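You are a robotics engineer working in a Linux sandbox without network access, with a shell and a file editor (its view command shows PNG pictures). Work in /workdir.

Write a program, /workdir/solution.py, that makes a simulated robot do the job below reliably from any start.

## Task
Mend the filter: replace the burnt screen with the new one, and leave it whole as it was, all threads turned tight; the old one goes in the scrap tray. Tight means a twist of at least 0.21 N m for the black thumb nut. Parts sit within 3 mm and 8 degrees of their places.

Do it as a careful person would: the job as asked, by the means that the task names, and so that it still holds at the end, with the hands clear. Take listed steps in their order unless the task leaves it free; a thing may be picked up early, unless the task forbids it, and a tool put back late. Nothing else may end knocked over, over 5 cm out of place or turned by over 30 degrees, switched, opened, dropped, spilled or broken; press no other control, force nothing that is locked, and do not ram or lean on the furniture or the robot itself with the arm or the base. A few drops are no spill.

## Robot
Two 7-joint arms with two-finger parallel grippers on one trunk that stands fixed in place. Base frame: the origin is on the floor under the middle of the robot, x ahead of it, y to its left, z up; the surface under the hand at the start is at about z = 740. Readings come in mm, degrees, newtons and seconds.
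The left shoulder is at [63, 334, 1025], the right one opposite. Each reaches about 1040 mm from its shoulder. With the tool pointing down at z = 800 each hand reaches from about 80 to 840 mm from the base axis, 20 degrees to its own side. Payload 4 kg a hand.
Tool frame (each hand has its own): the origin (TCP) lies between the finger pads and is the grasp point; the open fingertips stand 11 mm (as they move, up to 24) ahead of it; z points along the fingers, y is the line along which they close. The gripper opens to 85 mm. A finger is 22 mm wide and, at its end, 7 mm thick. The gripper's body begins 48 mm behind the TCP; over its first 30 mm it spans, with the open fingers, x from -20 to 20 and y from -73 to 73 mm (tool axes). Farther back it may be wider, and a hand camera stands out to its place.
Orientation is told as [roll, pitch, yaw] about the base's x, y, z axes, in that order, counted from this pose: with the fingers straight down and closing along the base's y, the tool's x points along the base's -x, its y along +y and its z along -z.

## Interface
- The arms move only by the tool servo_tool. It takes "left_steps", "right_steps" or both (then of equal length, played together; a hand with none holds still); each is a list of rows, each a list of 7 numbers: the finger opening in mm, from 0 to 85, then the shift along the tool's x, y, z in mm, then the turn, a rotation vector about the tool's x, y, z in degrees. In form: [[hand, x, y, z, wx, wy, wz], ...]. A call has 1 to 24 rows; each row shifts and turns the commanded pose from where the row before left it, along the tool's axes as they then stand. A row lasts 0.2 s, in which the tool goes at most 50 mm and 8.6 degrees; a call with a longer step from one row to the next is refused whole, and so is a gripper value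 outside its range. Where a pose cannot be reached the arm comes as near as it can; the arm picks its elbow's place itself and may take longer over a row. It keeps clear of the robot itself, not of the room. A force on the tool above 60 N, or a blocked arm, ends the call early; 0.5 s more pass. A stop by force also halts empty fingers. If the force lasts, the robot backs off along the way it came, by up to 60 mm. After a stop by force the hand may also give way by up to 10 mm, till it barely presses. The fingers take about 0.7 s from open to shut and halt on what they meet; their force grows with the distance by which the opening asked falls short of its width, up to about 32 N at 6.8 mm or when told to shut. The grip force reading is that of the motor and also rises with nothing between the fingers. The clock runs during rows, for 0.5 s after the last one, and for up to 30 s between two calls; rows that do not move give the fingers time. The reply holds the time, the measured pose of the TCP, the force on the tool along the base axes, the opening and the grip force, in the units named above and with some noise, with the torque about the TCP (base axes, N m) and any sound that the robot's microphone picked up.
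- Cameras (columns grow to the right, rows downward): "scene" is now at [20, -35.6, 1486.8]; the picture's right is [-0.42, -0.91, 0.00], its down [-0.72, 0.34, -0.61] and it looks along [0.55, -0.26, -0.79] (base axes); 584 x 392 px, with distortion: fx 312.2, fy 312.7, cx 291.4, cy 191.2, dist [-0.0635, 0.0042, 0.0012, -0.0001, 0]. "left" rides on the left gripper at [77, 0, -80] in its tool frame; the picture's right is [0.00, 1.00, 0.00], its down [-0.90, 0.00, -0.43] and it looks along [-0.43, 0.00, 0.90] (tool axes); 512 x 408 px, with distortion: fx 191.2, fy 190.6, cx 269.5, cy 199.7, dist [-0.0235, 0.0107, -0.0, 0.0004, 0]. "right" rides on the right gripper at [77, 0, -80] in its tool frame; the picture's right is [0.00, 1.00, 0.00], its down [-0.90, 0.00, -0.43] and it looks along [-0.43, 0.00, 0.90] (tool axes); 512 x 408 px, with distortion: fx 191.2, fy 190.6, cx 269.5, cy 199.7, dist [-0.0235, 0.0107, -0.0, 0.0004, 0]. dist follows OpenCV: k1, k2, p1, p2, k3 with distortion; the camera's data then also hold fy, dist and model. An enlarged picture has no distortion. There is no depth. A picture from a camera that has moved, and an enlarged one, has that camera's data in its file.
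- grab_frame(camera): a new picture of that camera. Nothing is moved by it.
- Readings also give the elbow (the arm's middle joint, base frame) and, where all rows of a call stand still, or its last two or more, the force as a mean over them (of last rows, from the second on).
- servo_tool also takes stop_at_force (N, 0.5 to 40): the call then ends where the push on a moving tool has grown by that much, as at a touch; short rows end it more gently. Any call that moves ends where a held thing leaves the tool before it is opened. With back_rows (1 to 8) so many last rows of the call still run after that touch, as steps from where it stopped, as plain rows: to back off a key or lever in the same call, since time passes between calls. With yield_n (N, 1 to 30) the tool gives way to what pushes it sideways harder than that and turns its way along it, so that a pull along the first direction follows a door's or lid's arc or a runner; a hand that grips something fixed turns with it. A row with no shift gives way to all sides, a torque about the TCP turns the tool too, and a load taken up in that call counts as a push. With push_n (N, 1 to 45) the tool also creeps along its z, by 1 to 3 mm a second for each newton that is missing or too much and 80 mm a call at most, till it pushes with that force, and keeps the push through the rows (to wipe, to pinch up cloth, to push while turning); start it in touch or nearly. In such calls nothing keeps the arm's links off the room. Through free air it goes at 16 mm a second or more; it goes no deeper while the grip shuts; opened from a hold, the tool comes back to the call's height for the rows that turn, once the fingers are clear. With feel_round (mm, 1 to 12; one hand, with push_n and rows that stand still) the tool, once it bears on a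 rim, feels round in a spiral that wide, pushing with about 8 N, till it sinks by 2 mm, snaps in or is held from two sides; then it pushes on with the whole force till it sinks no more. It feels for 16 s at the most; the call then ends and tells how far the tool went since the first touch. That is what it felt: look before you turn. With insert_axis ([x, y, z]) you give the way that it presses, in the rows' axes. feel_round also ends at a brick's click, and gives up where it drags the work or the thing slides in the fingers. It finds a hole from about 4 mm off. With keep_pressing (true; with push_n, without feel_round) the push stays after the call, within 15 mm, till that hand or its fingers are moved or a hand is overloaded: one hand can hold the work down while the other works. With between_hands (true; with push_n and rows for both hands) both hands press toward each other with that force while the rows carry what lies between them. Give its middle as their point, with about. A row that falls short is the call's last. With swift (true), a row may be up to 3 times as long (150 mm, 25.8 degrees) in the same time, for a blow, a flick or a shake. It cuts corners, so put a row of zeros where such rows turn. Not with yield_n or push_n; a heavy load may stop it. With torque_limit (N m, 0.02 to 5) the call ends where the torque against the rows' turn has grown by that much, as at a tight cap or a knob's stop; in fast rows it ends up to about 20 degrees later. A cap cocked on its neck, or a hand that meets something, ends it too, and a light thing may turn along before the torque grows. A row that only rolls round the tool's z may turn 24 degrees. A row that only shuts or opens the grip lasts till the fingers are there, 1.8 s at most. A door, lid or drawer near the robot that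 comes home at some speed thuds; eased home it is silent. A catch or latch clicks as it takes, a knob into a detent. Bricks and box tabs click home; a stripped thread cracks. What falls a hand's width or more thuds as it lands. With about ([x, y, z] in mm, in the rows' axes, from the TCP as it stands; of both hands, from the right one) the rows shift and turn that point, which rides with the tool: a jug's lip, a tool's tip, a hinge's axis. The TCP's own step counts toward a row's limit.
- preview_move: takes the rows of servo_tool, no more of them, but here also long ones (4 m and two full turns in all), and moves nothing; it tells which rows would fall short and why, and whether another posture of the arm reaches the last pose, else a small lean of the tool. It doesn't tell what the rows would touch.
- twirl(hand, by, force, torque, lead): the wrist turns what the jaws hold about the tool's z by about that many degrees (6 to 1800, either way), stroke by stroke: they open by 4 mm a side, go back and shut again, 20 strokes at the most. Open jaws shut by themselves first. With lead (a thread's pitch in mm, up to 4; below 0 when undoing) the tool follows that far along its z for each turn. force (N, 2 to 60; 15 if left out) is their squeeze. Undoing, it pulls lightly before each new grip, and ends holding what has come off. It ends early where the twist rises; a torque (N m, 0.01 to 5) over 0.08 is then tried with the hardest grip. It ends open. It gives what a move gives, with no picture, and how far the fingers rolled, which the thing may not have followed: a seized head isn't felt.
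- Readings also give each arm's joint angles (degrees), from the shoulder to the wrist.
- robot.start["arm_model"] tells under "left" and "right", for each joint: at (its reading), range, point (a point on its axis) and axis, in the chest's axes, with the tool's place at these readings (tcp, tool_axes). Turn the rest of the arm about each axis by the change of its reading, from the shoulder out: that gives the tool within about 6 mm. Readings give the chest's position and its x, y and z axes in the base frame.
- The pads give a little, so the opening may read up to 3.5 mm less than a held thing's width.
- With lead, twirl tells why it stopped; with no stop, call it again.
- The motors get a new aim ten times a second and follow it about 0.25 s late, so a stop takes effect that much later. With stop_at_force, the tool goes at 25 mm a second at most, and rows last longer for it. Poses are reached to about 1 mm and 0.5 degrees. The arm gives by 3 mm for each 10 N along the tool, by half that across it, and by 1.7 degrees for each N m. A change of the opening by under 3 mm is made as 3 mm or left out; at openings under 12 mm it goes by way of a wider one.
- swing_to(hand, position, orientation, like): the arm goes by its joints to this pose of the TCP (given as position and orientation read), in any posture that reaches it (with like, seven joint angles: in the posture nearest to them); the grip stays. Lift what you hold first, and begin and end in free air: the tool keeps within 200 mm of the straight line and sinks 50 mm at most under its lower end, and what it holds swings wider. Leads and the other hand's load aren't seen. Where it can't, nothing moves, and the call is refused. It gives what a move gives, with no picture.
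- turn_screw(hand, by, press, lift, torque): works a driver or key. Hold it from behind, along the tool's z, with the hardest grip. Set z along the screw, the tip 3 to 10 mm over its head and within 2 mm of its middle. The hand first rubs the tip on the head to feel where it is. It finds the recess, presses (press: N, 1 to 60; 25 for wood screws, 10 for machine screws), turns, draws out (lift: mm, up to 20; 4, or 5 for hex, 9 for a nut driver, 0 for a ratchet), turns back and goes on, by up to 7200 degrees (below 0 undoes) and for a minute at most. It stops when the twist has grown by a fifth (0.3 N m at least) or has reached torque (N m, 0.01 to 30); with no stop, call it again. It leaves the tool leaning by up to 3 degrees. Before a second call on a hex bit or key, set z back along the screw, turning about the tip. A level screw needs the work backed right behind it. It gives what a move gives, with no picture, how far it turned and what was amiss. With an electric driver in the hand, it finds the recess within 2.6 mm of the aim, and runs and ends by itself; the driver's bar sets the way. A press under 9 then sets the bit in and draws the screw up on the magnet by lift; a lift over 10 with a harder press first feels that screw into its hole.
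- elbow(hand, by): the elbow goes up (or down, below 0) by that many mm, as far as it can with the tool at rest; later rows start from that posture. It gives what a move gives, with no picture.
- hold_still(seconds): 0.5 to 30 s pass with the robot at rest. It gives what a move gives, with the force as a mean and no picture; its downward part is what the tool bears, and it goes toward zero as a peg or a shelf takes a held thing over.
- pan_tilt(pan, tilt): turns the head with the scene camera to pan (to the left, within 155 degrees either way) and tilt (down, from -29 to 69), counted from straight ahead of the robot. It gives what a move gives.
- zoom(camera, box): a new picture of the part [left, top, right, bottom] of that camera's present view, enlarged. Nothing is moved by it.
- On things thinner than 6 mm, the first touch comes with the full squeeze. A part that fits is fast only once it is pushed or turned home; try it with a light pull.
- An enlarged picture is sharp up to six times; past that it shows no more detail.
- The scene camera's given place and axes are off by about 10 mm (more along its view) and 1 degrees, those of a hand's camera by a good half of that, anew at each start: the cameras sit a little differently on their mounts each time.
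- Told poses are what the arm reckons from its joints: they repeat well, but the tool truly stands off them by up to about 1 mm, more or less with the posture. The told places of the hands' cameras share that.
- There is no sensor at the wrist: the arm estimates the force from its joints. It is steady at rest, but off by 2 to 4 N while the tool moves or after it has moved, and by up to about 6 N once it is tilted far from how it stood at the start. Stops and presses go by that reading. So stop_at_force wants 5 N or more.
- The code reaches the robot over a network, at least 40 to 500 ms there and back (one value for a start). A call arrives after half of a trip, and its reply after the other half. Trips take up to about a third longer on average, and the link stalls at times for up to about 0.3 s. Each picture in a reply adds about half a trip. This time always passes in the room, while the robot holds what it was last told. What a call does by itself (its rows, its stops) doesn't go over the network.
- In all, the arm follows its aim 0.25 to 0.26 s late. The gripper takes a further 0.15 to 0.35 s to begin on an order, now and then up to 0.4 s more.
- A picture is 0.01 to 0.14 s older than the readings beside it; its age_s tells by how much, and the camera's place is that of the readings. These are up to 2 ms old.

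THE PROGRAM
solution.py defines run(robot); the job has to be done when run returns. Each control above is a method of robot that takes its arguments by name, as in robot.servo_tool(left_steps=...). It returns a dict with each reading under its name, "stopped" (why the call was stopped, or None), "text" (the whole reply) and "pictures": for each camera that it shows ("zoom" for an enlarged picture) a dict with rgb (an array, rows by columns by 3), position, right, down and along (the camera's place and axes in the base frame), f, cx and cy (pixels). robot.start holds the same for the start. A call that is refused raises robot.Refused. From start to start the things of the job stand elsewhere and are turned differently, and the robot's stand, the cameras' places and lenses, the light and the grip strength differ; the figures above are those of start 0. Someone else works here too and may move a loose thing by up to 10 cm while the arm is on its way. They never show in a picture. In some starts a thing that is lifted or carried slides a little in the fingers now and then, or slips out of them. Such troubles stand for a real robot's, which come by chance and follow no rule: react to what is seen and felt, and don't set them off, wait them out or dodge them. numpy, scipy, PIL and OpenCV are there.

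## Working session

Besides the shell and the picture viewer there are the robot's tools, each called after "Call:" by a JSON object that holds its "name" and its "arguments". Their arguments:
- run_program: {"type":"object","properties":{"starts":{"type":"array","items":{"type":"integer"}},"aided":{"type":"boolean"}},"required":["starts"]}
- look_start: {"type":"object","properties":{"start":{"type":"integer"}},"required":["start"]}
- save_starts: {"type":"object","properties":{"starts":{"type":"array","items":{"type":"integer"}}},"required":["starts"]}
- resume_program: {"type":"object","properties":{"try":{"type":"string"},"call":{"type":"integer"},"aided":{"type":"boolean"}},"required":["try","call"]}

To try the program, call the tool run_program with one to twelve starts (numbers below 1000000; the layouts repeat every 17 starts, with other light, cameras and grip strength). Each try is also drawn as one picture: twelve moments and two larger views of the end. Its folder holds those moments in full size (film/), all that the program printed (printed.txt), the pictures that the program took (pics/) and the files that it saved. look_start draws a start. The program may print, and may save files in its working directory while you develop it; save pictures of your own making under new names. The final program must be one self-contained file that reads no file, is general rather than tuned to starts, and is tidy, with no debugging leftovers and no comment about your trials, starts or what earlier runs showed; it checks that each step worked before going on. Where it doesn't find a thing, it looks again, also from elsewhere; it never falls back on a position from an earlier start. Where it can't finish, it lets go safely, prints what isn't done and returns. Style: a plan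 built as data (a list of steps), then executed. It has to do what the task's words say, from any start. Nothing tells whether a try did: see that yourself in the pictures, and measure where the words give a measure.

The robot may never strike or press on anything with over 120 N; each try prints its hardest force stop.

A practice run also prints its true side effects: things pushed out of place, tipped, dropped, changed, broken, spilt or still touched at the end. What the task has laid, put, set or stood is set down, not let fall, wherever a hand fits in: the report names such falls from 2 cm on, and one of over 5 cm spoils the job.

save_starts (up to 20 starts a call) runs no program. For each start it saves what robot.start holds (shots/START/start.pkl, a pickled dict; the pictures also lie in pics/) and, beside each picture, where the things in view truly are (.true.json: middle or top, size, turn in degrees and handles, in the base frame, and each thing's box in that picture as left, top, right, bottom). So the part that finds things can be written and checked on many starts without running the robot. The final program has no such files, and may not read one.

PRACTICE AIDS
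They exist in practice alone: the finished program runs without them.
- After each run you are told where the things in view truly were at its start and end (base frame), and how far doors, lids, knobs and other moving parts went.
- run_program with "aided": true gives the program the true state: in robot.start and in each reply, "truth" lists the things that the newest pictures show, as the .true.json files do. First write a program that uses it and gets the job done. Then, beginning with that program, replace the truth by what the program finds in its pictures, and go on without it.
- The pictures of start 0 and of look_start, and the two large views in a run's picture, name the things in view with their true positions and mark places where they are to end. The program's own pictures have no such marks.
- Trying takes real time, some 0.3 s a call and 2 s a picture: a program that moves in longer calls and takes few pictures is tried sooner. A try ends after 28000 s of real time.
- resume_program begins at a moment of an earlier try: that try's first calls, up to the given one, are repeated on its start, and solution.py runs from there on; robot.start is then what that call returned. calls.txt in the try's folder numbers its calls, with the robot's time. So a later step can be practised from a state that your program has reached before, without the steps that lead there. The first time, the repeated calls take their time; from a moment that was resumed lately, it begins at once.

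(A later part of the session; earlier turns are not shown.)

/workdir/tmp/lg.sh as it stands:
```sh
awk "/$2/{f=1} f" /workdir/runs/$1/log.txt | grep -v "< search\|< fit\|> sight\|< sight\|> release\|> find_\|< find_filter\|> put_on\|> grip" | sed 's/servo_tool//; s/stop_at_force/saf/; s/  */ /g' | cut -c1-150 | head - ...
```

Call:
{"name": "resume_program", "arguments": {"try": "011_start1", "call": 126, "aided": true}}

```text
start 1: the program ran to its end; ended at 528 s after 73 calls; force stops 0; side effects: gf screen is still touched; picture: runs/014_start1/film.png
truly, at the start (base frame, mm): glue filter base middle [716.0, -238.0, 804.0], turned -105.0 degrees; new screen middle [673.0, -42.0, 766.0], turned -82.0 degrees; filter bell middle [716.0, -238.0, 815.0], turned -105.0 degrees; black thumb nut middle [716.0, -238.0, 862.0], turned -105.0 degrees; scrap tray top [579.0, -256.0, 745.0], turned -93.0 degrees; yellow port cap middle [535.0, -375.0, 749.0], turned -90.0 degrees; yellow port cap middle [535.0, -430.0, 749.0], turned -90.0 degrees; yellow port cap middle [590.0, -375.0, 749.0], turned -90.0 degrees; yellow port cap middle [590.0, -430.0, 749.0], turned -90.0 degrees; scrap tray middle [579.0, -256.0, 756.0], turned -93.0 degrees; tub middle [590.0, 170.0, 765.0], turned -90.0 degrees; glue manifold middle [715.0, -405.0, 763.0], turned 180.0 degrees; towel middle [806.0, 153.0, 758.0], its own corners [[789.0, 156.0, 741.0], [780.0, 84.0, 743.0], [758.0, 94.0, 749.0], [826.0, 267.0, 741.0]], 24% lying open
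truly, at the end (base frame, mm): glue filter base middle [716.0, -238.0, 804.0], turned -105.0 degrees; new screen middle [669.0, -57.0, 793.0], turned 67.0 degrees; screen retainer middle [581.0, -155.0, 746.0], turned -38.0 degrees; filter bell middle [561.0, -76.0, 778.0], turned -98.0 degrees; black thumb nut middle [640.0, -126.0, 750.0], turned -128.0 degrees; burnt screen middle [579.0, -255.0, 770.0], turned -68.0 degrees; scrap tray top [579.0, -256.0, 745.0], turned -93.0 degrees; scrap tray middle [579.0, -256.0, 756.0], turned -93.0 degrees; tub middle [590.0, 170.0, 765.0], turned -90.0 degrees; towel middle [806.0, 153.0, 758.0], its own corners [[789.0, 156.0, 741.0], [780.0, 84.0, 743.0], [758.0, 94.0, 749.0], [826.0, 267.0, 741.0]], 24% lying open; test record slip middle [525.0, 440.0, 881.0], its own corners [[475.0, 474.0, 880.0], [475.0, 406.0, 881.0], [575.0, 406.0, 880.0], [575.0, 474.0, 880.0]], 100% lying open; yellow port cap middle [590.0, -375.0, 749.0], turned -90.0 degrees; test record slip middle [529.0, 512.0, 881.0], its own corners [[479.0, 546.0, 880.0], [479.0, 478.0, 880.0], [579.0, 478.0, 880.0], [579.0, 546.0, 880.0]], 100% lying open; yellow port cap middle [535.0, -375.0, 749.0], turned -90.0 degrees; glue manifold middle [715.0, -405.0, 763.0], turned 180.0 degrees; rubber stamp middle [640.0, 455.0, 918.0], turned -90.0 degrees
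Traceback (most recent call last):
  File "solution.py", line 1106, in run
    try: _run(_Proxy(robot))
         ~~~~^^^^^^^^^^^^^^^
  File "solution.py", line 1129, in _run
    job.transfer(NEW, 'filter')
    ~~~~~~~~~~~~^^^^^^^^^^^^^^^
  File "solution.py", line 1060, in w
    try: r = fn(*a, **k)
             ~~^^^^^^^^^
  File "solution.py", line 972, in transfer
    raise Trouble(f"the {part.name} could not be brought to the {goal}")
<run_path>.Trouble: the new screen could not be brought to the filter
```

```bash
cd /workdir && sh tmp/lg.sh 014_start1 "needs a new grip" 60
```

```text
 448.7 #33 ! put_on_filter Setback the new screen needs a new grip
 448.7 #33 > recover new screen
 449.5 #34 . {} [650.3, -35.5, 806.3] [0.2, 0.1, -134.8] F [1.8, 0.5, -1.9] w 67.6 j [51.1, 0.8, 68.2, 18.4] 
 451.1 #35 . {} [650.7, -35.4, 905.5] [0.2, 0.2, -134.8] F [-0.5, 1.5, -0.5] w 67.6 j [42.6, 0.9, 81.3, 18.4] 
 452.2 #36 . {} [612.4, -61.1, 904.4] [-0.2, -0.1, -135.1] F [1.1, -0.5, 1.3] w 67.6 j [58.4, 0.9, 73.4, 18.6] 
 452.2 #37 T new [652.0, -34.0, 756.0] yaw -135.0 tilt 90 foot 740.0
 452.2 #37 < find_part -> seen[648.2 -30.55 741. ]/314.9670614812752
 452.2 #37 > take_lying new screen, seen[648.2 -30.55 741. ]/314.9670614812752
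 455.6 #38 . {} [649.0, -30.5, 905.2] [-0.1, -0.1, 135.0] F [1.3, 0.7, 0.2] w 46.4 j [42.6, -14.4, 82.5, -65.7] 
 457.2 #39 . {} [638.7, -43.4, 905.0] [0.2, -29.8, 134.6] F [-0.7, 0.1, -0.4] w 46.4 j [19.0, -30.3, 105.9, -62.9] 
 463.5 #40 . {'saf': 9} [653.0, -39.0, 768.4] [-0.2, -30.1, 134.8] F [0.1, 0.9, 0.6] w 46.4 j [19.9, -29.8, 95.6, -57.6] 
 465.4 #41 . {} [653.0, -39.0, 768.7] [-0.2, -30.0, 134.8] F [0.0, 0.8, 1.2] w 29.6 j [19.9, -29.8, 95.6, -57.6] 
 465.4 #41 < hold [19.93 -0. 3.29]
 467.9 #42 . {} [630.4, -45.2, 945.4] [-0.2, -30.1, 134.8] F [-0.1, -0.1, -0.3] w 29.6 j [18.6, -29.6, 108.8, -64.6] 
 472.4 #43 . {} [658.2, -119.5, 945.5] [0.0, 0.2, -104.9] F [-0.4, -0.1, -0.7] w 29.6 j [47.6, -1.7, 82.5, 56.7] 
 472.4 #44 T new [659.0, -116.0, 932.0] yaw 58.0 tilt 60 foot 905.0 HELD [ 3.54 -0.13 13.51]
 472.4 #44 > set_down [670. -75.5 741. ], 255.00
 474.9 #45 . {} [666.8, -88.0, 945.1] [0.3, 59.8, -104.7] F [-0.7, -2.4, -0.5] w 29.6 j [84.8, -46.0, 41.4, 110.8] 
 474.9 #45 > check_hold 
 474.9 #46 T new [670.0, -75.0, 941.0] yaw 66.0 tilt 0 foot 916.0 HELD [ 3.19 -0.27 13.63]
 474.9 #46 < hold True [24.29 -0.12 1.3 ] 59.97
 476.2 #47 . {} [666.9, -88.0, 944.8] [0.2, 59.7, -104.6] F [-0.7, -2.5, -0.6] w 29.6 j [84.8, -45.9, 41.5, 110.8] 
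 482.4 #48 . {'saf': 9} [664.2, -78.5, 817.5] [1.4, 59.4, -102.7] F [-0.3, 0.5, -1.1] w 29.6 j [85.5, -45.5, 31.8, 123.8] (right hand): the arm was bl
 482.4 #48 ! set_down Setback something is in the hand's way
 482.4 #48 ! put_on_mat Setback something is in the hand's way
 482.4 #48 ! put_on_filter Setback something is in the hand's way
 482.4 #48 > recover new screen
 484.0 #49 . hold_still {'seconds': 1.0} [665.3, -76.9, 819.3] [2.7, 59.7, -101.4] F [3.2, -0.2, -0.4] w 29.6 j [85.5, -45.6, 31.7, 124.7] 
 485.1 #50 . {} [661.7, -76.1, 828.3] [1.8, 59.5, -102.7] F [1.6, -3.8, 0.6] w 29.6 j [86.7, -45.8, 31.1, 123.4] (right hand): the arm was blocked (up
 485.1 #50 ! put_on_mat Setback stopped in row 3 (right hand): the arm was blocked (upper arm on something outside); the commanded pose is now the mea
 485.1 #50 ! put_on_filter Setback stopped in row 3 (right hand): the arm was blocked (upper arm on something outside); the commanded pose is now the 
 485.1 #50 > recover new screen
 486.7 #51 . hold_still {'seconds': 1.0} [662.0, -75.5, 829.9] [2.0, 59.7, -102.3] F [1.7, 0.0, 2.3] w 29.6 j [86.5, -45.7, 31.4, 123.5] 
 487.8 #52 . {} [663.4, -78.5, 845.3] [1.8, 59.7, -102.6] F [1.7, -2.1, 0.6] w 29.6 j [86.5, -45.5, 32.5, 121.6] stopped in row 3 (right hand): the ar
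 487.8 #52 ! put_on_mat Setback stopped in row 3 (right hand): the arm was blocked; the commanded pose is now the measured one
 487.8 #52 ! put_on_filter Setback stopped in row 3 (right hand): the arm was blocked; the commanded pose is now the measured one
 487.8 #52 > recover new screen
 489.4 #53 . hold_still {'seconds': 1.0} [663.1, -78.1, 845.2] [1.8, 59.7, -102.6] F [1.6, -2.2, -0.2] w 29.6 j [86.5, -45.5, 32.5, 121.6] 
 491.1 #54 . {} [662.5, -77.6, 944.9] [1.8, 59.7, -102.6] F [0.9, -3.2, -0.9] w 29.6 j [85.5, -44.2, 39.4, 110.4] 
 493.5 #55 . {} [657.9, -109.0, 944.1] [-0.1, 0.3, -105.3] F [1.5, -1.1, -1.1] w 29.6 j [46.6, -1.2, 82.8, 55.1] 
 493.5 #56 T new [659.0, -106.0, 931.0] yaw 57.0 tilt 60 foot 903.0 HELD [ 3.12 0.29 13.12]
 493.5 #56 > set_down [670. -65.5 741. ], 255.00
 496.0 #57 . {} [666.1, -77.9, 944.3] [-0.3, 59.9, -105.6] F [2.6, -1.1, 0.1] w 29.6 j [85.4, -45.4, 39.3, 109.8] 
 496.0 #57 > check_hold 
 496.0 #58 T new [670.0, -66.0, 940.0] yaw 66.0 tilt 0 foot 915.0 HELD [ 2.55 0.62 12.98]
 496.0 #58 < hold True [24.47 -0.09 1.32] 59.94
 497.3 #59 . {} [666.3, -77.8, 944.2] [0.7, 59.9, -104.2] F [2.6, -0.5, -0.7] w 29.6 j [85.1, -45.0, 39.6, 110.2] 
 504.3 #60 . {'saf': 9} [665.9, -71.9, 790.1] [2.3, 59.2, -102.2] F [-0.7, -1.9, -2.3] w 29.6 j [84.9, -45.2, 29.2, 126.3] (right hand): the arm was b
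 504.3 #60 ! set_down Setback something is in the hand's way
 504.3 #60 ! put_on_mat Setback something is in the hand's way
 504.3 #60 ! put_on_filter Setback something is in the hand's way
 504.3 #60 > recover new screen
 505.9 #61 . hold_still {'seconds': 1.0} [665.3, -67.7, 793.4] [3.6, 59.5, -100.6] F [3.2, 1.2, -0.7] w 29.6 j [85.1, -45.0, 28.8, 126.9] 
 507.0 #62 . {} [664.1, -68.3, 804.2] [2.7, 59.3, -102.0] F [1.7, -2.4, -0.1] w 29.6 j [85.9, -45.2, 28.6, 125.2] (right hand): the arm was blocked (u
 507.0 #62 ! put_on_mat Setback stopped in row 3 (right hand): the arm was blocked (upper arm on something outside); the commanded pose is now the mea
 507.0 #62 ! put_on_filter Setback stopped in row 3 (right hand): the arm was blocked (upper arm on something outside); the commanded pose is now the 
 507.0 #62 > recover new screen
 508.6 #63 . hold_still {'seconds': 1.0} [663.5, -67.0, 806.2] [2.7, 59.6, -101.8] F [2.1, 0.1, 2.2] w 29.6 j [85.9, -45.2, 28.7, 125.2] 
 509.7 #64 . {} [662.9, -67.6, 815.1] [2.6, 59.4, -102.1] F [1.7, -1.1, 0.5] w 29.6 j [86.6, -45.3, 28.5, 124.4] (right hand): the arm was blocked (up
 509.7 #64 ! put_on_mat Setback stopped in row 2 (right hand): the arm was blocked (upper arm on something outside); the commanded pose is now the mea
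```

```bash
cd /workdir && ls && ls dev tmp runs | head -120 && wc -l dev/*.py
```

```text
__pycache__
dev
pics
runs
shots
solution.py
start0
tmp
dev:
e1.py
e2.py
e3.py
e4.py
harness.py
lib.py
main.py
main_v1.py
stage.py
t1.py
vis0.py

runs:
002_start6
003_start6
004_start6
005_start1
005_start6
006_start0
006_start12
006_start2
006_start3
006_start7
006_start9
007_start3
008_start3
009_start0
009_start12
009_start5
009_start9
010_start1
010_start10
010_start11
010_start13
010_start14
010_start15
010_start16
010_start2
010_start4
010_start6
010_start7
010_start8
011_start1
011_start10
011_start13
011_start15
011_start16
011_start17
011_start22
011_start26
011_start29
011_start3
011_start6
011_start7
012_start1
013_start1
014_start1

tmp:
a.py
b.py
band.py
c.py
cal.py
col.py
crop.py
dims.py
e1.py
e2.py
e3.py
e4.py
e5.py
e6.py
e7.py
e8.py
ed.py
fix.pkl
g0.png
g1.png
h.py
l.py
lg.sh
m.png
m2.png
mont.py
mv.py
pk.py
rel.py
rv.py
sum.py
summ.py
tip.py
    16 dev/e1.py
    12 dev/e2.py
    91 dev/e3.py
    94 dev/e4.py
    76 dev/harness.py
    51 dev/lib.py
  1033 dev/main.py
   904 dev/main_v1.py
    17 dev/stage.py
     4 dev/t1.py
    64 dev/vis0.py
  2362 total
```

```bash
cd /workdir && sed -n 1,520p dev/main.py
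```

```text
"""Replace the burnt screen of the glue filter, with the right arm and its hand camera.

The filter is a stack on a threaded rod: screen, brass retainer, red bell, black thumb nut.
The parts above the screen are parked on the mat, the screens are swapped, and the stack is
built up again. Lengths are in mm in the base frame and angles in degrees.
"""
from dataclasses import dataclass, replace
from itertools import chain

import cv2
import numpy as np
from scipy.optimize import least_squares
from scipy.spatial.transform import Rotation

# The bench and the things on it.
MAT_Z = 741.0
BLOCK_Z, BLOCK_SIZE = 778.0, (102.0, 66.4)
PORT_SPAN = 140.0  # the block's length with its two ports
ROD_TOP, ROD_TIP = 867.0, 3.0  # the height and the radius of the rod's end face
TRAY_FLOOR, TRAY_RIM, TRAY_SIZE = 745.0, 771.0, (110.0, 90.0)
CLUTTER_TOP = 795.0  # what lies beside the mat is lower than this
THREAD_START, PITCH = 860.0, 1.25  # the nut's foot rests at this height before it is turned
TWIST = 0.32  # N m, with a margin over the 0.21 N m that counts as tight

# The arm.
CAMERA = np.array([77.0, 0.0, -80.0])  # in the tool frame
FINGERTIPS = 24.0  # ahead of the TCP
FINGER_GAP = 8.5  # between each open finger and the part
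WRIST = 310.0  # behind the TCP
REACH = 724.0  # from the shoulder to the wrist
STAND_OFF = 45.0  # the hand stays this far back from a place to see it past what it holds
LYING_LEANS = (-30.0, 60.0, -20.0)  # of the hand as it grips a lying part, the handiest first
FOOT_HINT = 8.0  # a lying part's place is noted this far from its middle toward its foot
OVERTRAVEL = 10.0  # the hand feels this far past the height at which it expects a touch
LEFT_REST = (400.0, 330.0, 1130.0)


@dataclass(frozen=True)
class Part:
    """A round part with a bore, standing upright."""
    name: str
    colour: str
    radius: float
    face: float  # radius of its flat top
    mouth: float  # radius of the bore's mouth in that top
    height: float
    seat: float  # height of its foot in the whole filter
    grip: float  # height of the TCP over its foot
    rims: tuple = ()  # how far under its top its wall shows edges


NUT = Part("thumb nut", "dull", 14.75, 14.1, 4.25, 18.0, 853.0, 26.5)
BELL = Part("bell", "red", 23.3, 22.6, 4.5, 75.0, 778.0, 58.0, (75.0,))
RETAINER = Part("screen retainer", "brass", 16.3, 15.5, 5.9, 11.0, 834.0, 25.5)
BURNT = Part("burnt screen", "dull", 14.9, 14.5, 5.9, 50.0, 784.0, 46.0, (45.5, 50.0))
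NEW = replace(BURNT, name="new screen")

# Each step: what it achieves, the method of Job that does it, and that method's arguments.
PLAN = [
    ("move the left arm out of the way", "rest_left_arm"),
    ("find the mat", "find_mat"),
    ("find the filter and calibrate the hand camera on it", "calibrate"),
    ("find the scrap tray and the new screen", "take_stock"),
    ("unscrew the thumb nut and park it", "transfer", NUT, "mat"),
    ("lift off the bell and park it", "transfer", BELL, "mat"),
    ("lift off the screen retainer and park it", "transfer", RETAINER, "mat"),
    ("put the burnt screen in the scrap tray", "transfer", BURNT, "tray"),
    ("fit the new screen", "transfer", NEW, "filter"),
    ("refit the screen retainer", "transfer", RETAINER, "filter"),
    ("refit the bell", "transfer", BELL, "filter"),
    ("start the thumb nut on its thread", "transfer", NUT, "filter"),
    ("turn the thumb nut tight", "tighten"),
    ("take the hand clear", "withdraw"),
]


class Trouble(Exception):
    """A step cannot go on."""


class Setback(Trouble):
    """A try went wrong in a way that a new try can mend."""


# ---------------------------------------------------------------------------- geometry

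def about(axis, degrees):
    return Rotation.from_euler(axis, degrees, degrees=True)


def tool_axes(yaw, lean=0.0):
    """Fingers down, turned by yaw and leaning about the line along which they close."""
    return about("z", yaw) * about("y", 180 + lean)


def wrap(degrees):
    return (degrees + 180) % 360 - 180


def at(xy, z):
    return np.array([xy[0], xy[1], z], float)


def toward(heading):
    return about("z", heading).apply([1, 0, 0])


def circle(radius, z=0.0, start=0.0, end=360.0):
    """An outline, as an array of points and one of tangents, along an arc."""
    count = int((end - start) / 10)
    angle = np.radians(start + (end - start) * (np.arange(count) + 0.5) / count)
    x, y = np.cos(angle), np.sin(angle)
    return np.array([np.c_[radius * x, radius * y, np.full(count, z)], np.c_[-y, x, 0 * x]])


def rectangle(length, width):
    along, one = np.linspace(-0.9, 0.9, 16), np.ones(16)
    x, y = np.r_[along, one, along, -one], np.r_[-one, along, one, along]
    tangents = np.repeat(np.eye(3)[[0, 1, 0, 1]], 16, axis=0)
    return np.array([np.c_[x * length / 2, y * width / 2, 0 * x], tangents])


def flank(radius, angle, length):
    """A line along the wall of a cylinder that stands about the origin."""
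    points = np.c_[np.full(16, radius), np.zeros(16), np.linspace(-0.45, 0.45, 16) * length]
    return placed([points, np.tile([0, 0, 1], (16, 1))], 0, about("z", angle))


def placed(outline, origin, turn):
    return np.array([turn.apply(outline[0]) + origin, turn.apply(outline[1])])


def edges(part, top, eye, tilt=Rotation.identity()):
    """The edges of a part that show from eye, given the middle of its top."""
    outline = np.hstack([circle(part.mouth), circle(part.face, 0, -70, 70), circle(part.radius, -0.6, 110, 250),
                         *(circle(part.radius, -depth, -50, 50) for depth in part.rims)])
    x, y, _ = tilt.inv().apply(eye - top)
    return placed(outline, top, tilt * about("z", np.degrees(np.arctan2(y, x))))


def lying_edges(part, middle, heading, eye):
    """The edges of a part on its side that show from eye, given the heading of its axis."""
    tilt = about("z", heading) * about("y", 90)
    x, y, _ = tilt.inv().apply(eye - middle)
    graze = np.degrees(np.arccos(part.radius / np.hypot(x, y)))
    outline = np.hstack([line for side in (-1, 1) for line in (
        flank(part.radius, side * graze, part.height), circle(part.radius, side * part.height / 2, -60, 60))])
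    return placed(outline, middle, tilt * about("z", np.degrees(np.arctan2(y, x))))


@dataclass
class Box:
    """The ground that a thing covers: a rectangle, grown by a radius, up to a height."""
    centre: np.ndarray
    size: tuple = (0.0, 0.0)
    turn: float = 0.0
    radius: float = 0.0
    top: float = MAT_Z

    def gap(self, xy):
        """The distance of points from its border, below 0 inside."""
        local = (xy[..., :2] - self.centre) @ about("z", self.turn).as_matrix()[:2, :2]
        out = abs(local) - np.array(self.size) / 2
        return np.linalg.norm(np.maximum(out, 0), axis=-1) + np.minimum(out.max(-1), 0) - self.radius


def grid(centre, count, grain):
    steps = np.arange(-count, count + 1) * grain
    return np.stack(np.meshgrid(steps, steps), -1) + centre[:2]


# ---------------------------------------------------------------------------- pictures

class View:
    """A picture and its camera, whose told pose is corrected by a mount error."""

    def __init__(self, picture, mount=np.zeros(6), shift=0.0):
        self.rgb = cv2.GaussianBlur(picture["rgb"].astype(np.float32), (0, 0), 0.8)
        self.told_axes = np.column_stack([picture["right"], picture["down"], picture["along"]])
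        self.told_eye = np.array(picture["position"], float) + shift
        self.focal = np.array([picture["f"], picture.get("fy", picture["f"])])
        self.middle = np.array([picture["cx"], picture["cy"]])
        self.distortion = picture.get("dist", np.zeros(5))
        self.remount(mount)

    def remount(self, mount):
        self.axes = self.told_axes @ Rotation.from_rotvec(mount[3:6], degrees=True).as_matrix()
        self.eye = self.told_eye + self.told_axes @ mount[:3]
        return self

    def project(self, points):
        x, y, depth = np.moveaxis((points - self.eye) @ self.axes, -1, 0)
        x, y = x / np.maximum(depth, 1), y / np.maximum(depth, 1)
        k1, k2, p1, p2 = self.distortion[:4]
        r2 = np.minimum(x * x + y * y, 4)
        bulge = 1 + k1 * r2 + k2 * r2 * r2
        return self.middle + self.focal * np.stack(
            [x * bulge + 2 * p1 * x * y + p2 * (r2 + 2 * x * x),
             y * bulge + 2 * p2 * x * y + p1 * (r2 + 2 * y * y)], -1)

    def sample(self, pixels):
        """The colours at these pixels, NaN outside the picture."""
        return cv2.remap(self.rgb, pixels.astype(np.float32), None, cv2.INTER_LINEAR,
                         borderMode=cv2.BORDER_CONSTANT, borderValue=(np.nan,) * 3)

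    def plan(self, xy, z):
        """The picture as it lies on a level grid."""
        return np.nan_to_num(self.sample(self.project(np.dstack([xy, np.full(xy.shape[:2], z)]))))

    def trace(self, outline, reach):
        """The edges within reach of an outline: pixels, normals in mm per pixel, and weights."""
        points, tangents = outline
        pixels = self.project(points)
        along = self.project(points + 0.1 * tangents) - pixels
        along /= np.linalg.norm(along, axis=1, keepdims=True) + 1e-9
        across = along[:, ::-1] * (1, -1)
        scale = self.focal[0] / ((points - self.eye) @ self.axes[:, 2])
        width = max(reach * np.median(scale), 2.5)
        steps = np.arange(-np.ceil(2 * width) - 2, np.ceil(2 * width) + 3) / 2
        line = pixels[:, None] + steps[:, None] * across[:, None]
        profile = np.mean([self.sample(line + k * along[:, None]) for k in (-3, -1.5, 0, 1.5, 3)], 0)
        slope = np.linalg.norm(profile[:, 2:] - profile[:, :-2], axis=2)
        inside, slope = np.isfinite(slope).all(1), np.nan_to_num(slope)
        left, mid, right, steps = slope[:, :-2], slope[:, 1:-1], slope[:, 2:], steps[2:-2]
        peaks = mid * (mid >= left) * (mid > right)
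        best = np.arange(len(points)), (peaks * np.exp(-0.5 * (steps / width) ** 2)).argmax(1)
        between = (left - right)[best] / np.minimum((left - 2 * mid + right)[best], -1e-6)
        offset = steps[best[1]] + 0.25 * np.clip(between, -1, 1)
        weights = inside * np.clip((peaks[best] - 2) / 6, 0, 1)
        return pixels + offset[:, None] * across, across / scale[:, None], weights


def coloured(rgb, colour):
    """Where a picture shows a colour."""
    hue, saturation, value = cv2.split(cv2.cvtColor(rgb / np.float32(255), cv2.COLOR_RGB2HSV))
    green = (hue > 90) & (hue < 180) & (saturation > 0.15)
    glare = ~green & (saturation < 0.3) & (value > 0.6)
    masks = {
        "green": green,
        "orange": (hue > 8) & (hue < 65) & (saturation > 0.2),
        "red": glare | ((abs(wrap(hue)) < 14) & (saturation > 0.2)),
        "brass": glare | ((hue > 30) & (hue < 80) & (saturation > 0.15)),
        "dull": ~green & (saturation < 0.42),
        "filter": ~green & ((saturation < 0.45) | (abs(hue - 27) > 13)),
    }
    return (masks[colour] & (value > 0)).astype(np.float32)


@dataclass
class Shape:
    """A level outline round a face of one colour, and the heights and turns that it may have."""
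    outline: np.ndarray
    colour: str
    heights: tuple
    turns: tuple = (0.0,)


BLOCK = Shape(rectangle(*BLOCK_SIZE), "filter", (BLOCK_Z,), tuple(range(0, 180, 4)))
TRAY = Shape(rectangle(*TRAY_SIZE), "orange", (TRAY_RIM - 3,), tuple(range(0, 180, 4)))


def top_of(part, feet):
    outline = np.hstack([circle(part.mouth), circle(part.radius - 0.3)])
    return Shape(outline, part.colour, tuple(foot + part.height for foot in feet))


def side_of(part, floor):
    outline = rectangle(part.height, 2 * part.radius)
    return Shape(outline, part.colour, (floor + part.radius,), tuple(range(0, 180, 6)))


def search(view, shape, centre, span, grain, allowed=None):
    """The best match of a shape within span of centre: score (0 to 1), place and turn."""
    radii = np.linalg.norm(shape.outline[0], axis=1)
    count, border = int(span / grain), int(radii.max() / grain) + 2
    places = grid(centre, count, grain)
    mask = 1.0 if allowed is None else allowed(places)

    def mean_at(image, points, weights):
        corners = np.rint(points[:, :2] / grain).astype(int) + border
        return sum(weight * image[j:j + len(places), i:i + len(places)]
                   for (i, j), weight in zip(corners, weights)) / len(points)

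    best = (0.0, at(centre, shape.heights[0]), 0.0)
    for z in shape.heights:
        plan = cv2.GaussianBlur(view.plan(grid(centre, count + border, grain), z), (0, 0), 1.0)
        slope = (cv2.Sobel(plan, -1, 1, 0) + 1j * cv2.Sobel(plan, -1, 0, 1)) / 8
        direction = (slope ** 2).sum(2) / ((abs(slope) ** 2).sum(2) + 12)
        face = coloured(plan, shape.colour)
        for turn in shape.turns:
            points, tangents = placed(shape.outline, 0, about("z", turn))
            weights = -((tangents[:, 0] - 1j * tangents[:, 1]) ** 2).astype(np.complex64)
            inner = 0.82 * points[radii > 10][::2]
            score = mask * mean_at(direction, points, weights).real * mean_at(face, inner, [1] * len(inner))
            peak = np.unravel_index(score.argmax(), score.shape)
            if score[peak] > best[0]:
                best = (score[peak], at(places[peak], z), turn)
    return best


def fit(model, guess, spread, reaches):
    """Fit parameters so that the model's outlines lie on edges of its views.

    model maps parameters to (view, outline) pairs; spread is how far they may be from the
    guess. Returns the parameters and the share of the outlines that found an edge.
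    """
    guess, spread = np.array(guess, float), np.array(spread, float)
    values = guess
    for reach in reaches:
        traces = [view.trace(outline, reach) for view, outline in model(values)]
        weights = np.concatenate([trace[2] for trace in traces])
        noise = max(reach / 4, 0.15)

        def misses(values):
            return np.concatenate([((view.project(outline[0]) - pixels) * normals).sum(1)
                                   for (view, outline), (pixels, normals, _) in zip(model(values), traces)])

        for _ in range(5):
            miss = misses(values)
            slopes = np.array([(misses(values + 1e-3 * step) - miss) * 1e3 for step in np.diag(spread)])
            trusted = slopes * weights / (1 + (miss / noise) ** 2) / (3 * noise) ** 2
            values = values - spread * np.linalg.solve(trusted @ slopes.T + np.eye(len(guess)),
                                                       trusted @ miss + (values - guess) / spread)
    return values, np.mean(weights * (abs(misses(values)) < 0.5))


@dataclass
class Sighting:
    """A loose part in a picture."""
    view: View
    place: np.ndarray  # on the floor under its middle
    heading: float = None  # of its axis, if it lies on its side


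def standing_in(view, part, place):
    score, top, _ = search(view, top_of(part, [place[2]]), place, 35, 0.5)
    top, share = fit(lambda p: [(view, edges(part, p, view.eye))], top, [2, 2, 6], (1.5, 1, 0.6))
    found = min(score, share) > 0.45 and abs(top[2] - part.height - place[2]) < 8
    return Sighting(view, at(top, place[2])) if found else None


def lying_in(view, part, place):
    if part.height < part.radius:
        return None
    score, middle, turn = search(view, side_of(part, place[2]), place, 35, 1.0)
    pose, share = fit(lambda p: [(view, lying_edges(part, at(p, middle[2]), p[2], view.eye))],
                      [*middle[:2], turn], [3, 3, 5], (2, 1.5, 1))
    return Sighting(view, at(pose, place[2]), pose[2]) if min(score, share) > 0.5 else None


def mat_in(view, centre, span):
    """The largest green patch of the bench, if it is large enough to be the mat."""
    places = grid(centre, int(span / 3), 3.0)
    green = cv2.morphologyEx(coloured(view.plan(places, MAT_Z), "green"), cv2.MORPH_OPEN, np.ones((3, 3)))
    count, labels, stats, _ = cv2.connectedComponentsWithStats(green.astype(np.uint8))
    if count < 2 or stats[1:, cv2.CC_STAT_AREA].max() * 9 < 180 ** 2:
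        return None
    patch = places[labels == 1 + stats[1:, cv2.CC_STAT_AREA].argmax()]
    low, high = patch.min(0), patch.max(0)
    return Box((low + high) / 2, tuple(high - low))


# ---------------------------------------------------------------------------- the arm

class Arm:
    """Moves one arm to poses in the base frame and takes pictures with its camera."""

    def __init__(self, robot, side):
        self.robot, self.side, self.reading = robot, side, robot.start
        joint = robot.start["arm_model"][side]["point"][1]
        self.shoulder = robot.start["chest position"] + joint @ np.array(robot.start["chest axes"])
        self.aim = self.pose
        self.opening = 85.0
        self.mount = np.zeros(6)
        self.shifts = []  # of the camera's place as the tool's pose gives it from its told place
        self.first = self.pose, View(robot.start["pictures"][side])

    @property
    def pose(self):
        turn = about("xyz", self.reading[f"{self.side}_orientation"])
        return np.array(self.reading[f"{self.side}_position"], float), turn * tool_axes(0)

    @property
    def width(self):
        return self.reading[f"{self.side}_width"]

    @property
    def yaw(self):
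        x, y, _ = self.aim[1].apply([0, 1, 0])
        return np.degrees(np.arctan2(-x, y))

    def easy_yaw(self, xy):
        """The yaw at which the last joint is in the middle of its range over xy."""
        x, y = (xy[..., :2] - self.shoulder[:2]).T
        return 180 + np.degrees(np.arctan2(y, x))

    def overreach(self, positions, axes):
        """The level shift by which each position lies beyond the arm's reach."""
        wrist = positions - axes.apply([0, 0, WRIST]) - self.shoulder
        level = wrist * (1, 1, 0)
        share = np.sqrt(REACH ** 2 - wrist[..., 2:] ** 2) / np.linalg.norm(level, axis=-1, keepdims=True)
        return level * np.maximum(1 - share, 0)

    def play(self, rows, **options):
        """Run rows with the present opening; returns why they were stopped, or None."""
        for first in range(0, len(rows), 24):
            steps = [[float(self.opening), *map(float, row)] for row in rows[first:first + 24]]
            self.reading = self.robot.servo_tool(**{f"{self.side}_steps": steps}, **options)
            stopped = self.reading["stopped"] or ""
            if stopped or "push_n" in options:
                self.aim = self.pose
            if "left the tool" in stopped or (self.opening == 0 and self.width < 20):
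                raise Setback("the fingers are empty")
            if stopped:
                return stopped
        return None

    def move(self, position, yaw=None, lean=0.0, step=40.0, **options):
        """Go in a straight line; returns False if a touch ended the move."""
        for _ in range(3):
            start, axes = self.aim
            turn, tilt = 0.0, np.zeros(3)
            if yaw is not None:
                roll = self.reading[f"{self.side}_joint angles"][6]
                swing = self.easy_yaw(position) - self.easy_yaw(start)
                turn = wrap(roll + yaw - self.yaw - swing) - roll + swing
                tilt = ((about("z", turn) * axes).inv() * tool_axes(yaw, lean)).as_rotvec(degrees=True)
            count = 1 + int(max(np.linalg.norm(position - start) / step, (abs(turn) + np.linalg.norm(tilt)) / 8))
            rows, (here, facing) = [], self.aim
            for share in np.arange(1, count + 1) / count:
                turned = about("z", share * turn) * axes * Rotation.from_rotvec(share * tilt, degrees=True)
                there = start + share * (position - start)
                there -= self.overreach(there, turned)
                rows.append(np.r_[facing.inv().apply(there - here), (facing.inv() * turned).as_rotvec(degrees=True)])
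                here, facing = there, turned
            stopped = self.play(rows + [np.zeros(6)], **options)
            if stopped and "stop_at_force" in options:
                return False
            if stopped:
                raise Setback(stopped)
            if self.settled(here, facing):
                return True
        raise Trouble("the arm does not reach its aim")

    def settled(self, position, axes):
        """Whether the tool came to this pose. The aim on record follows the readings slowly."""
        for _ in range(3):
            off, twist = self.pose[0] - position, (axes.inv() * self.pose[1]).as_rotvec()
            if np.linalg.norm(off) < 2 and np.degrees(np.linalg.norm(twist)) < 1.5:
                self.aim = position + 0.35 * off, axes * Rotation.from_rotvec(0.35 * twist)
                return True
            self.play([np.zeros(6)] * 3)
        self.aim = self.pose
        return False

    def move_to_height(self, z, **options):
        return self.move(at(self.aim[0], z), **options)

    def lower(self, z, force, step):
        """Feel straight down toward the height z; returns the height at which the tool ends."""
        start, axes = self.aim
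        count = 1 + int(abs(start[2] - z) / step)
        row = np.r_[axes.inv().apply([0, 0, (z - start[2]) / count]), 0, 0, 0]
        if not self.play([row] * count, stop_at_force=force):
            self.aim = at(start, z), axes
        return self.pose[0][2]

    def set_opening(self, opening):
        self.opening = opening
        self.play([np.zeros(6)])

    def grips_something(self):
        self.reading = self.robot.hold_still(seconds=1.0)
        return self.opening == 0 and self.width > 20

    def twirl(self, by, **options):
        """Turn the nut along its thread; returns why that stopped."""
        self.reading = self.robot.twirl(hand=self.side, by=by, force=30, lead=float(np.sign(by) * PITCH), **options)
        self.aim = self.pose
        self.opening = 0 if self.width < 2 * NUT.radius + 3 else self.width
        return self.reading["stopped"] or ""

    def look(self, points):
        """An enlarged picture that takes in these points."""
        (origin, axes), whole = self.first
        position, facing = self.pose
        pixels = whole.remount(self.mount).project(origin + (axes * facing.inv()).apply(points - position))
        size = np.array(whole.rgb.shape[1::-1])
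        half = size / 2 * np.clip((np.ptp(pixels, axis=0) / size).max(), 1 / 6, 1)
        middle = np.clip((pixels.min(0) + pixels.max(0)) / 2, half, size - half)
        reply = self.robot.zoom(camera=self.side, box=np.r_[middle - half, middle + half].tolist())
        picture = reply["pictures"]["zoom"]
        self.shifts.append(position + facing.apply(CAMERA) - picture["position"])
        return View(picture, self.mount, np.median(self.shifts, axis=0))


def around(xy, radius, *heights):
    return np.vstack([circle(radius)[0] + at(xy, z) for z in heights])


def hand_balls(opening):
    """Balls that stand for the gripper, its camera and the wrist: x, y, z in the tool frame, and radius."""
    half = opening / 2
    finger = [[-5, half + 4, 16, 7], [5, half + 4, 16, 7], [0, half + 14, -5, 14], [0, half + 22, -25, 16]]
    side = np.array(finger + [[0, 55, -45, 22], [0, 15, -70, 28], [77, 15, -80, 25]])
    middle = [[0, 0, -115, 40], [0, 0, -175, 42], [0, 0, -240, 46], [0, 0, -WRIST, 60]]
    return np.vstack([side, side * (1, -1, 1, 1), middle])


def lowest_grip(lean):
    """The height of the TCP at which the leaning fingers just clear the floor."""
    return FINGERTIPS * np.cos(np.radians(lean)) + 11 * abs(np.sin(np.radians(lean))) + 1.5


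# ---------------------------------------------------------------------------- the job

@dataclass
class Hold:
    """How a part sits in the hand."""
    part: Part
```

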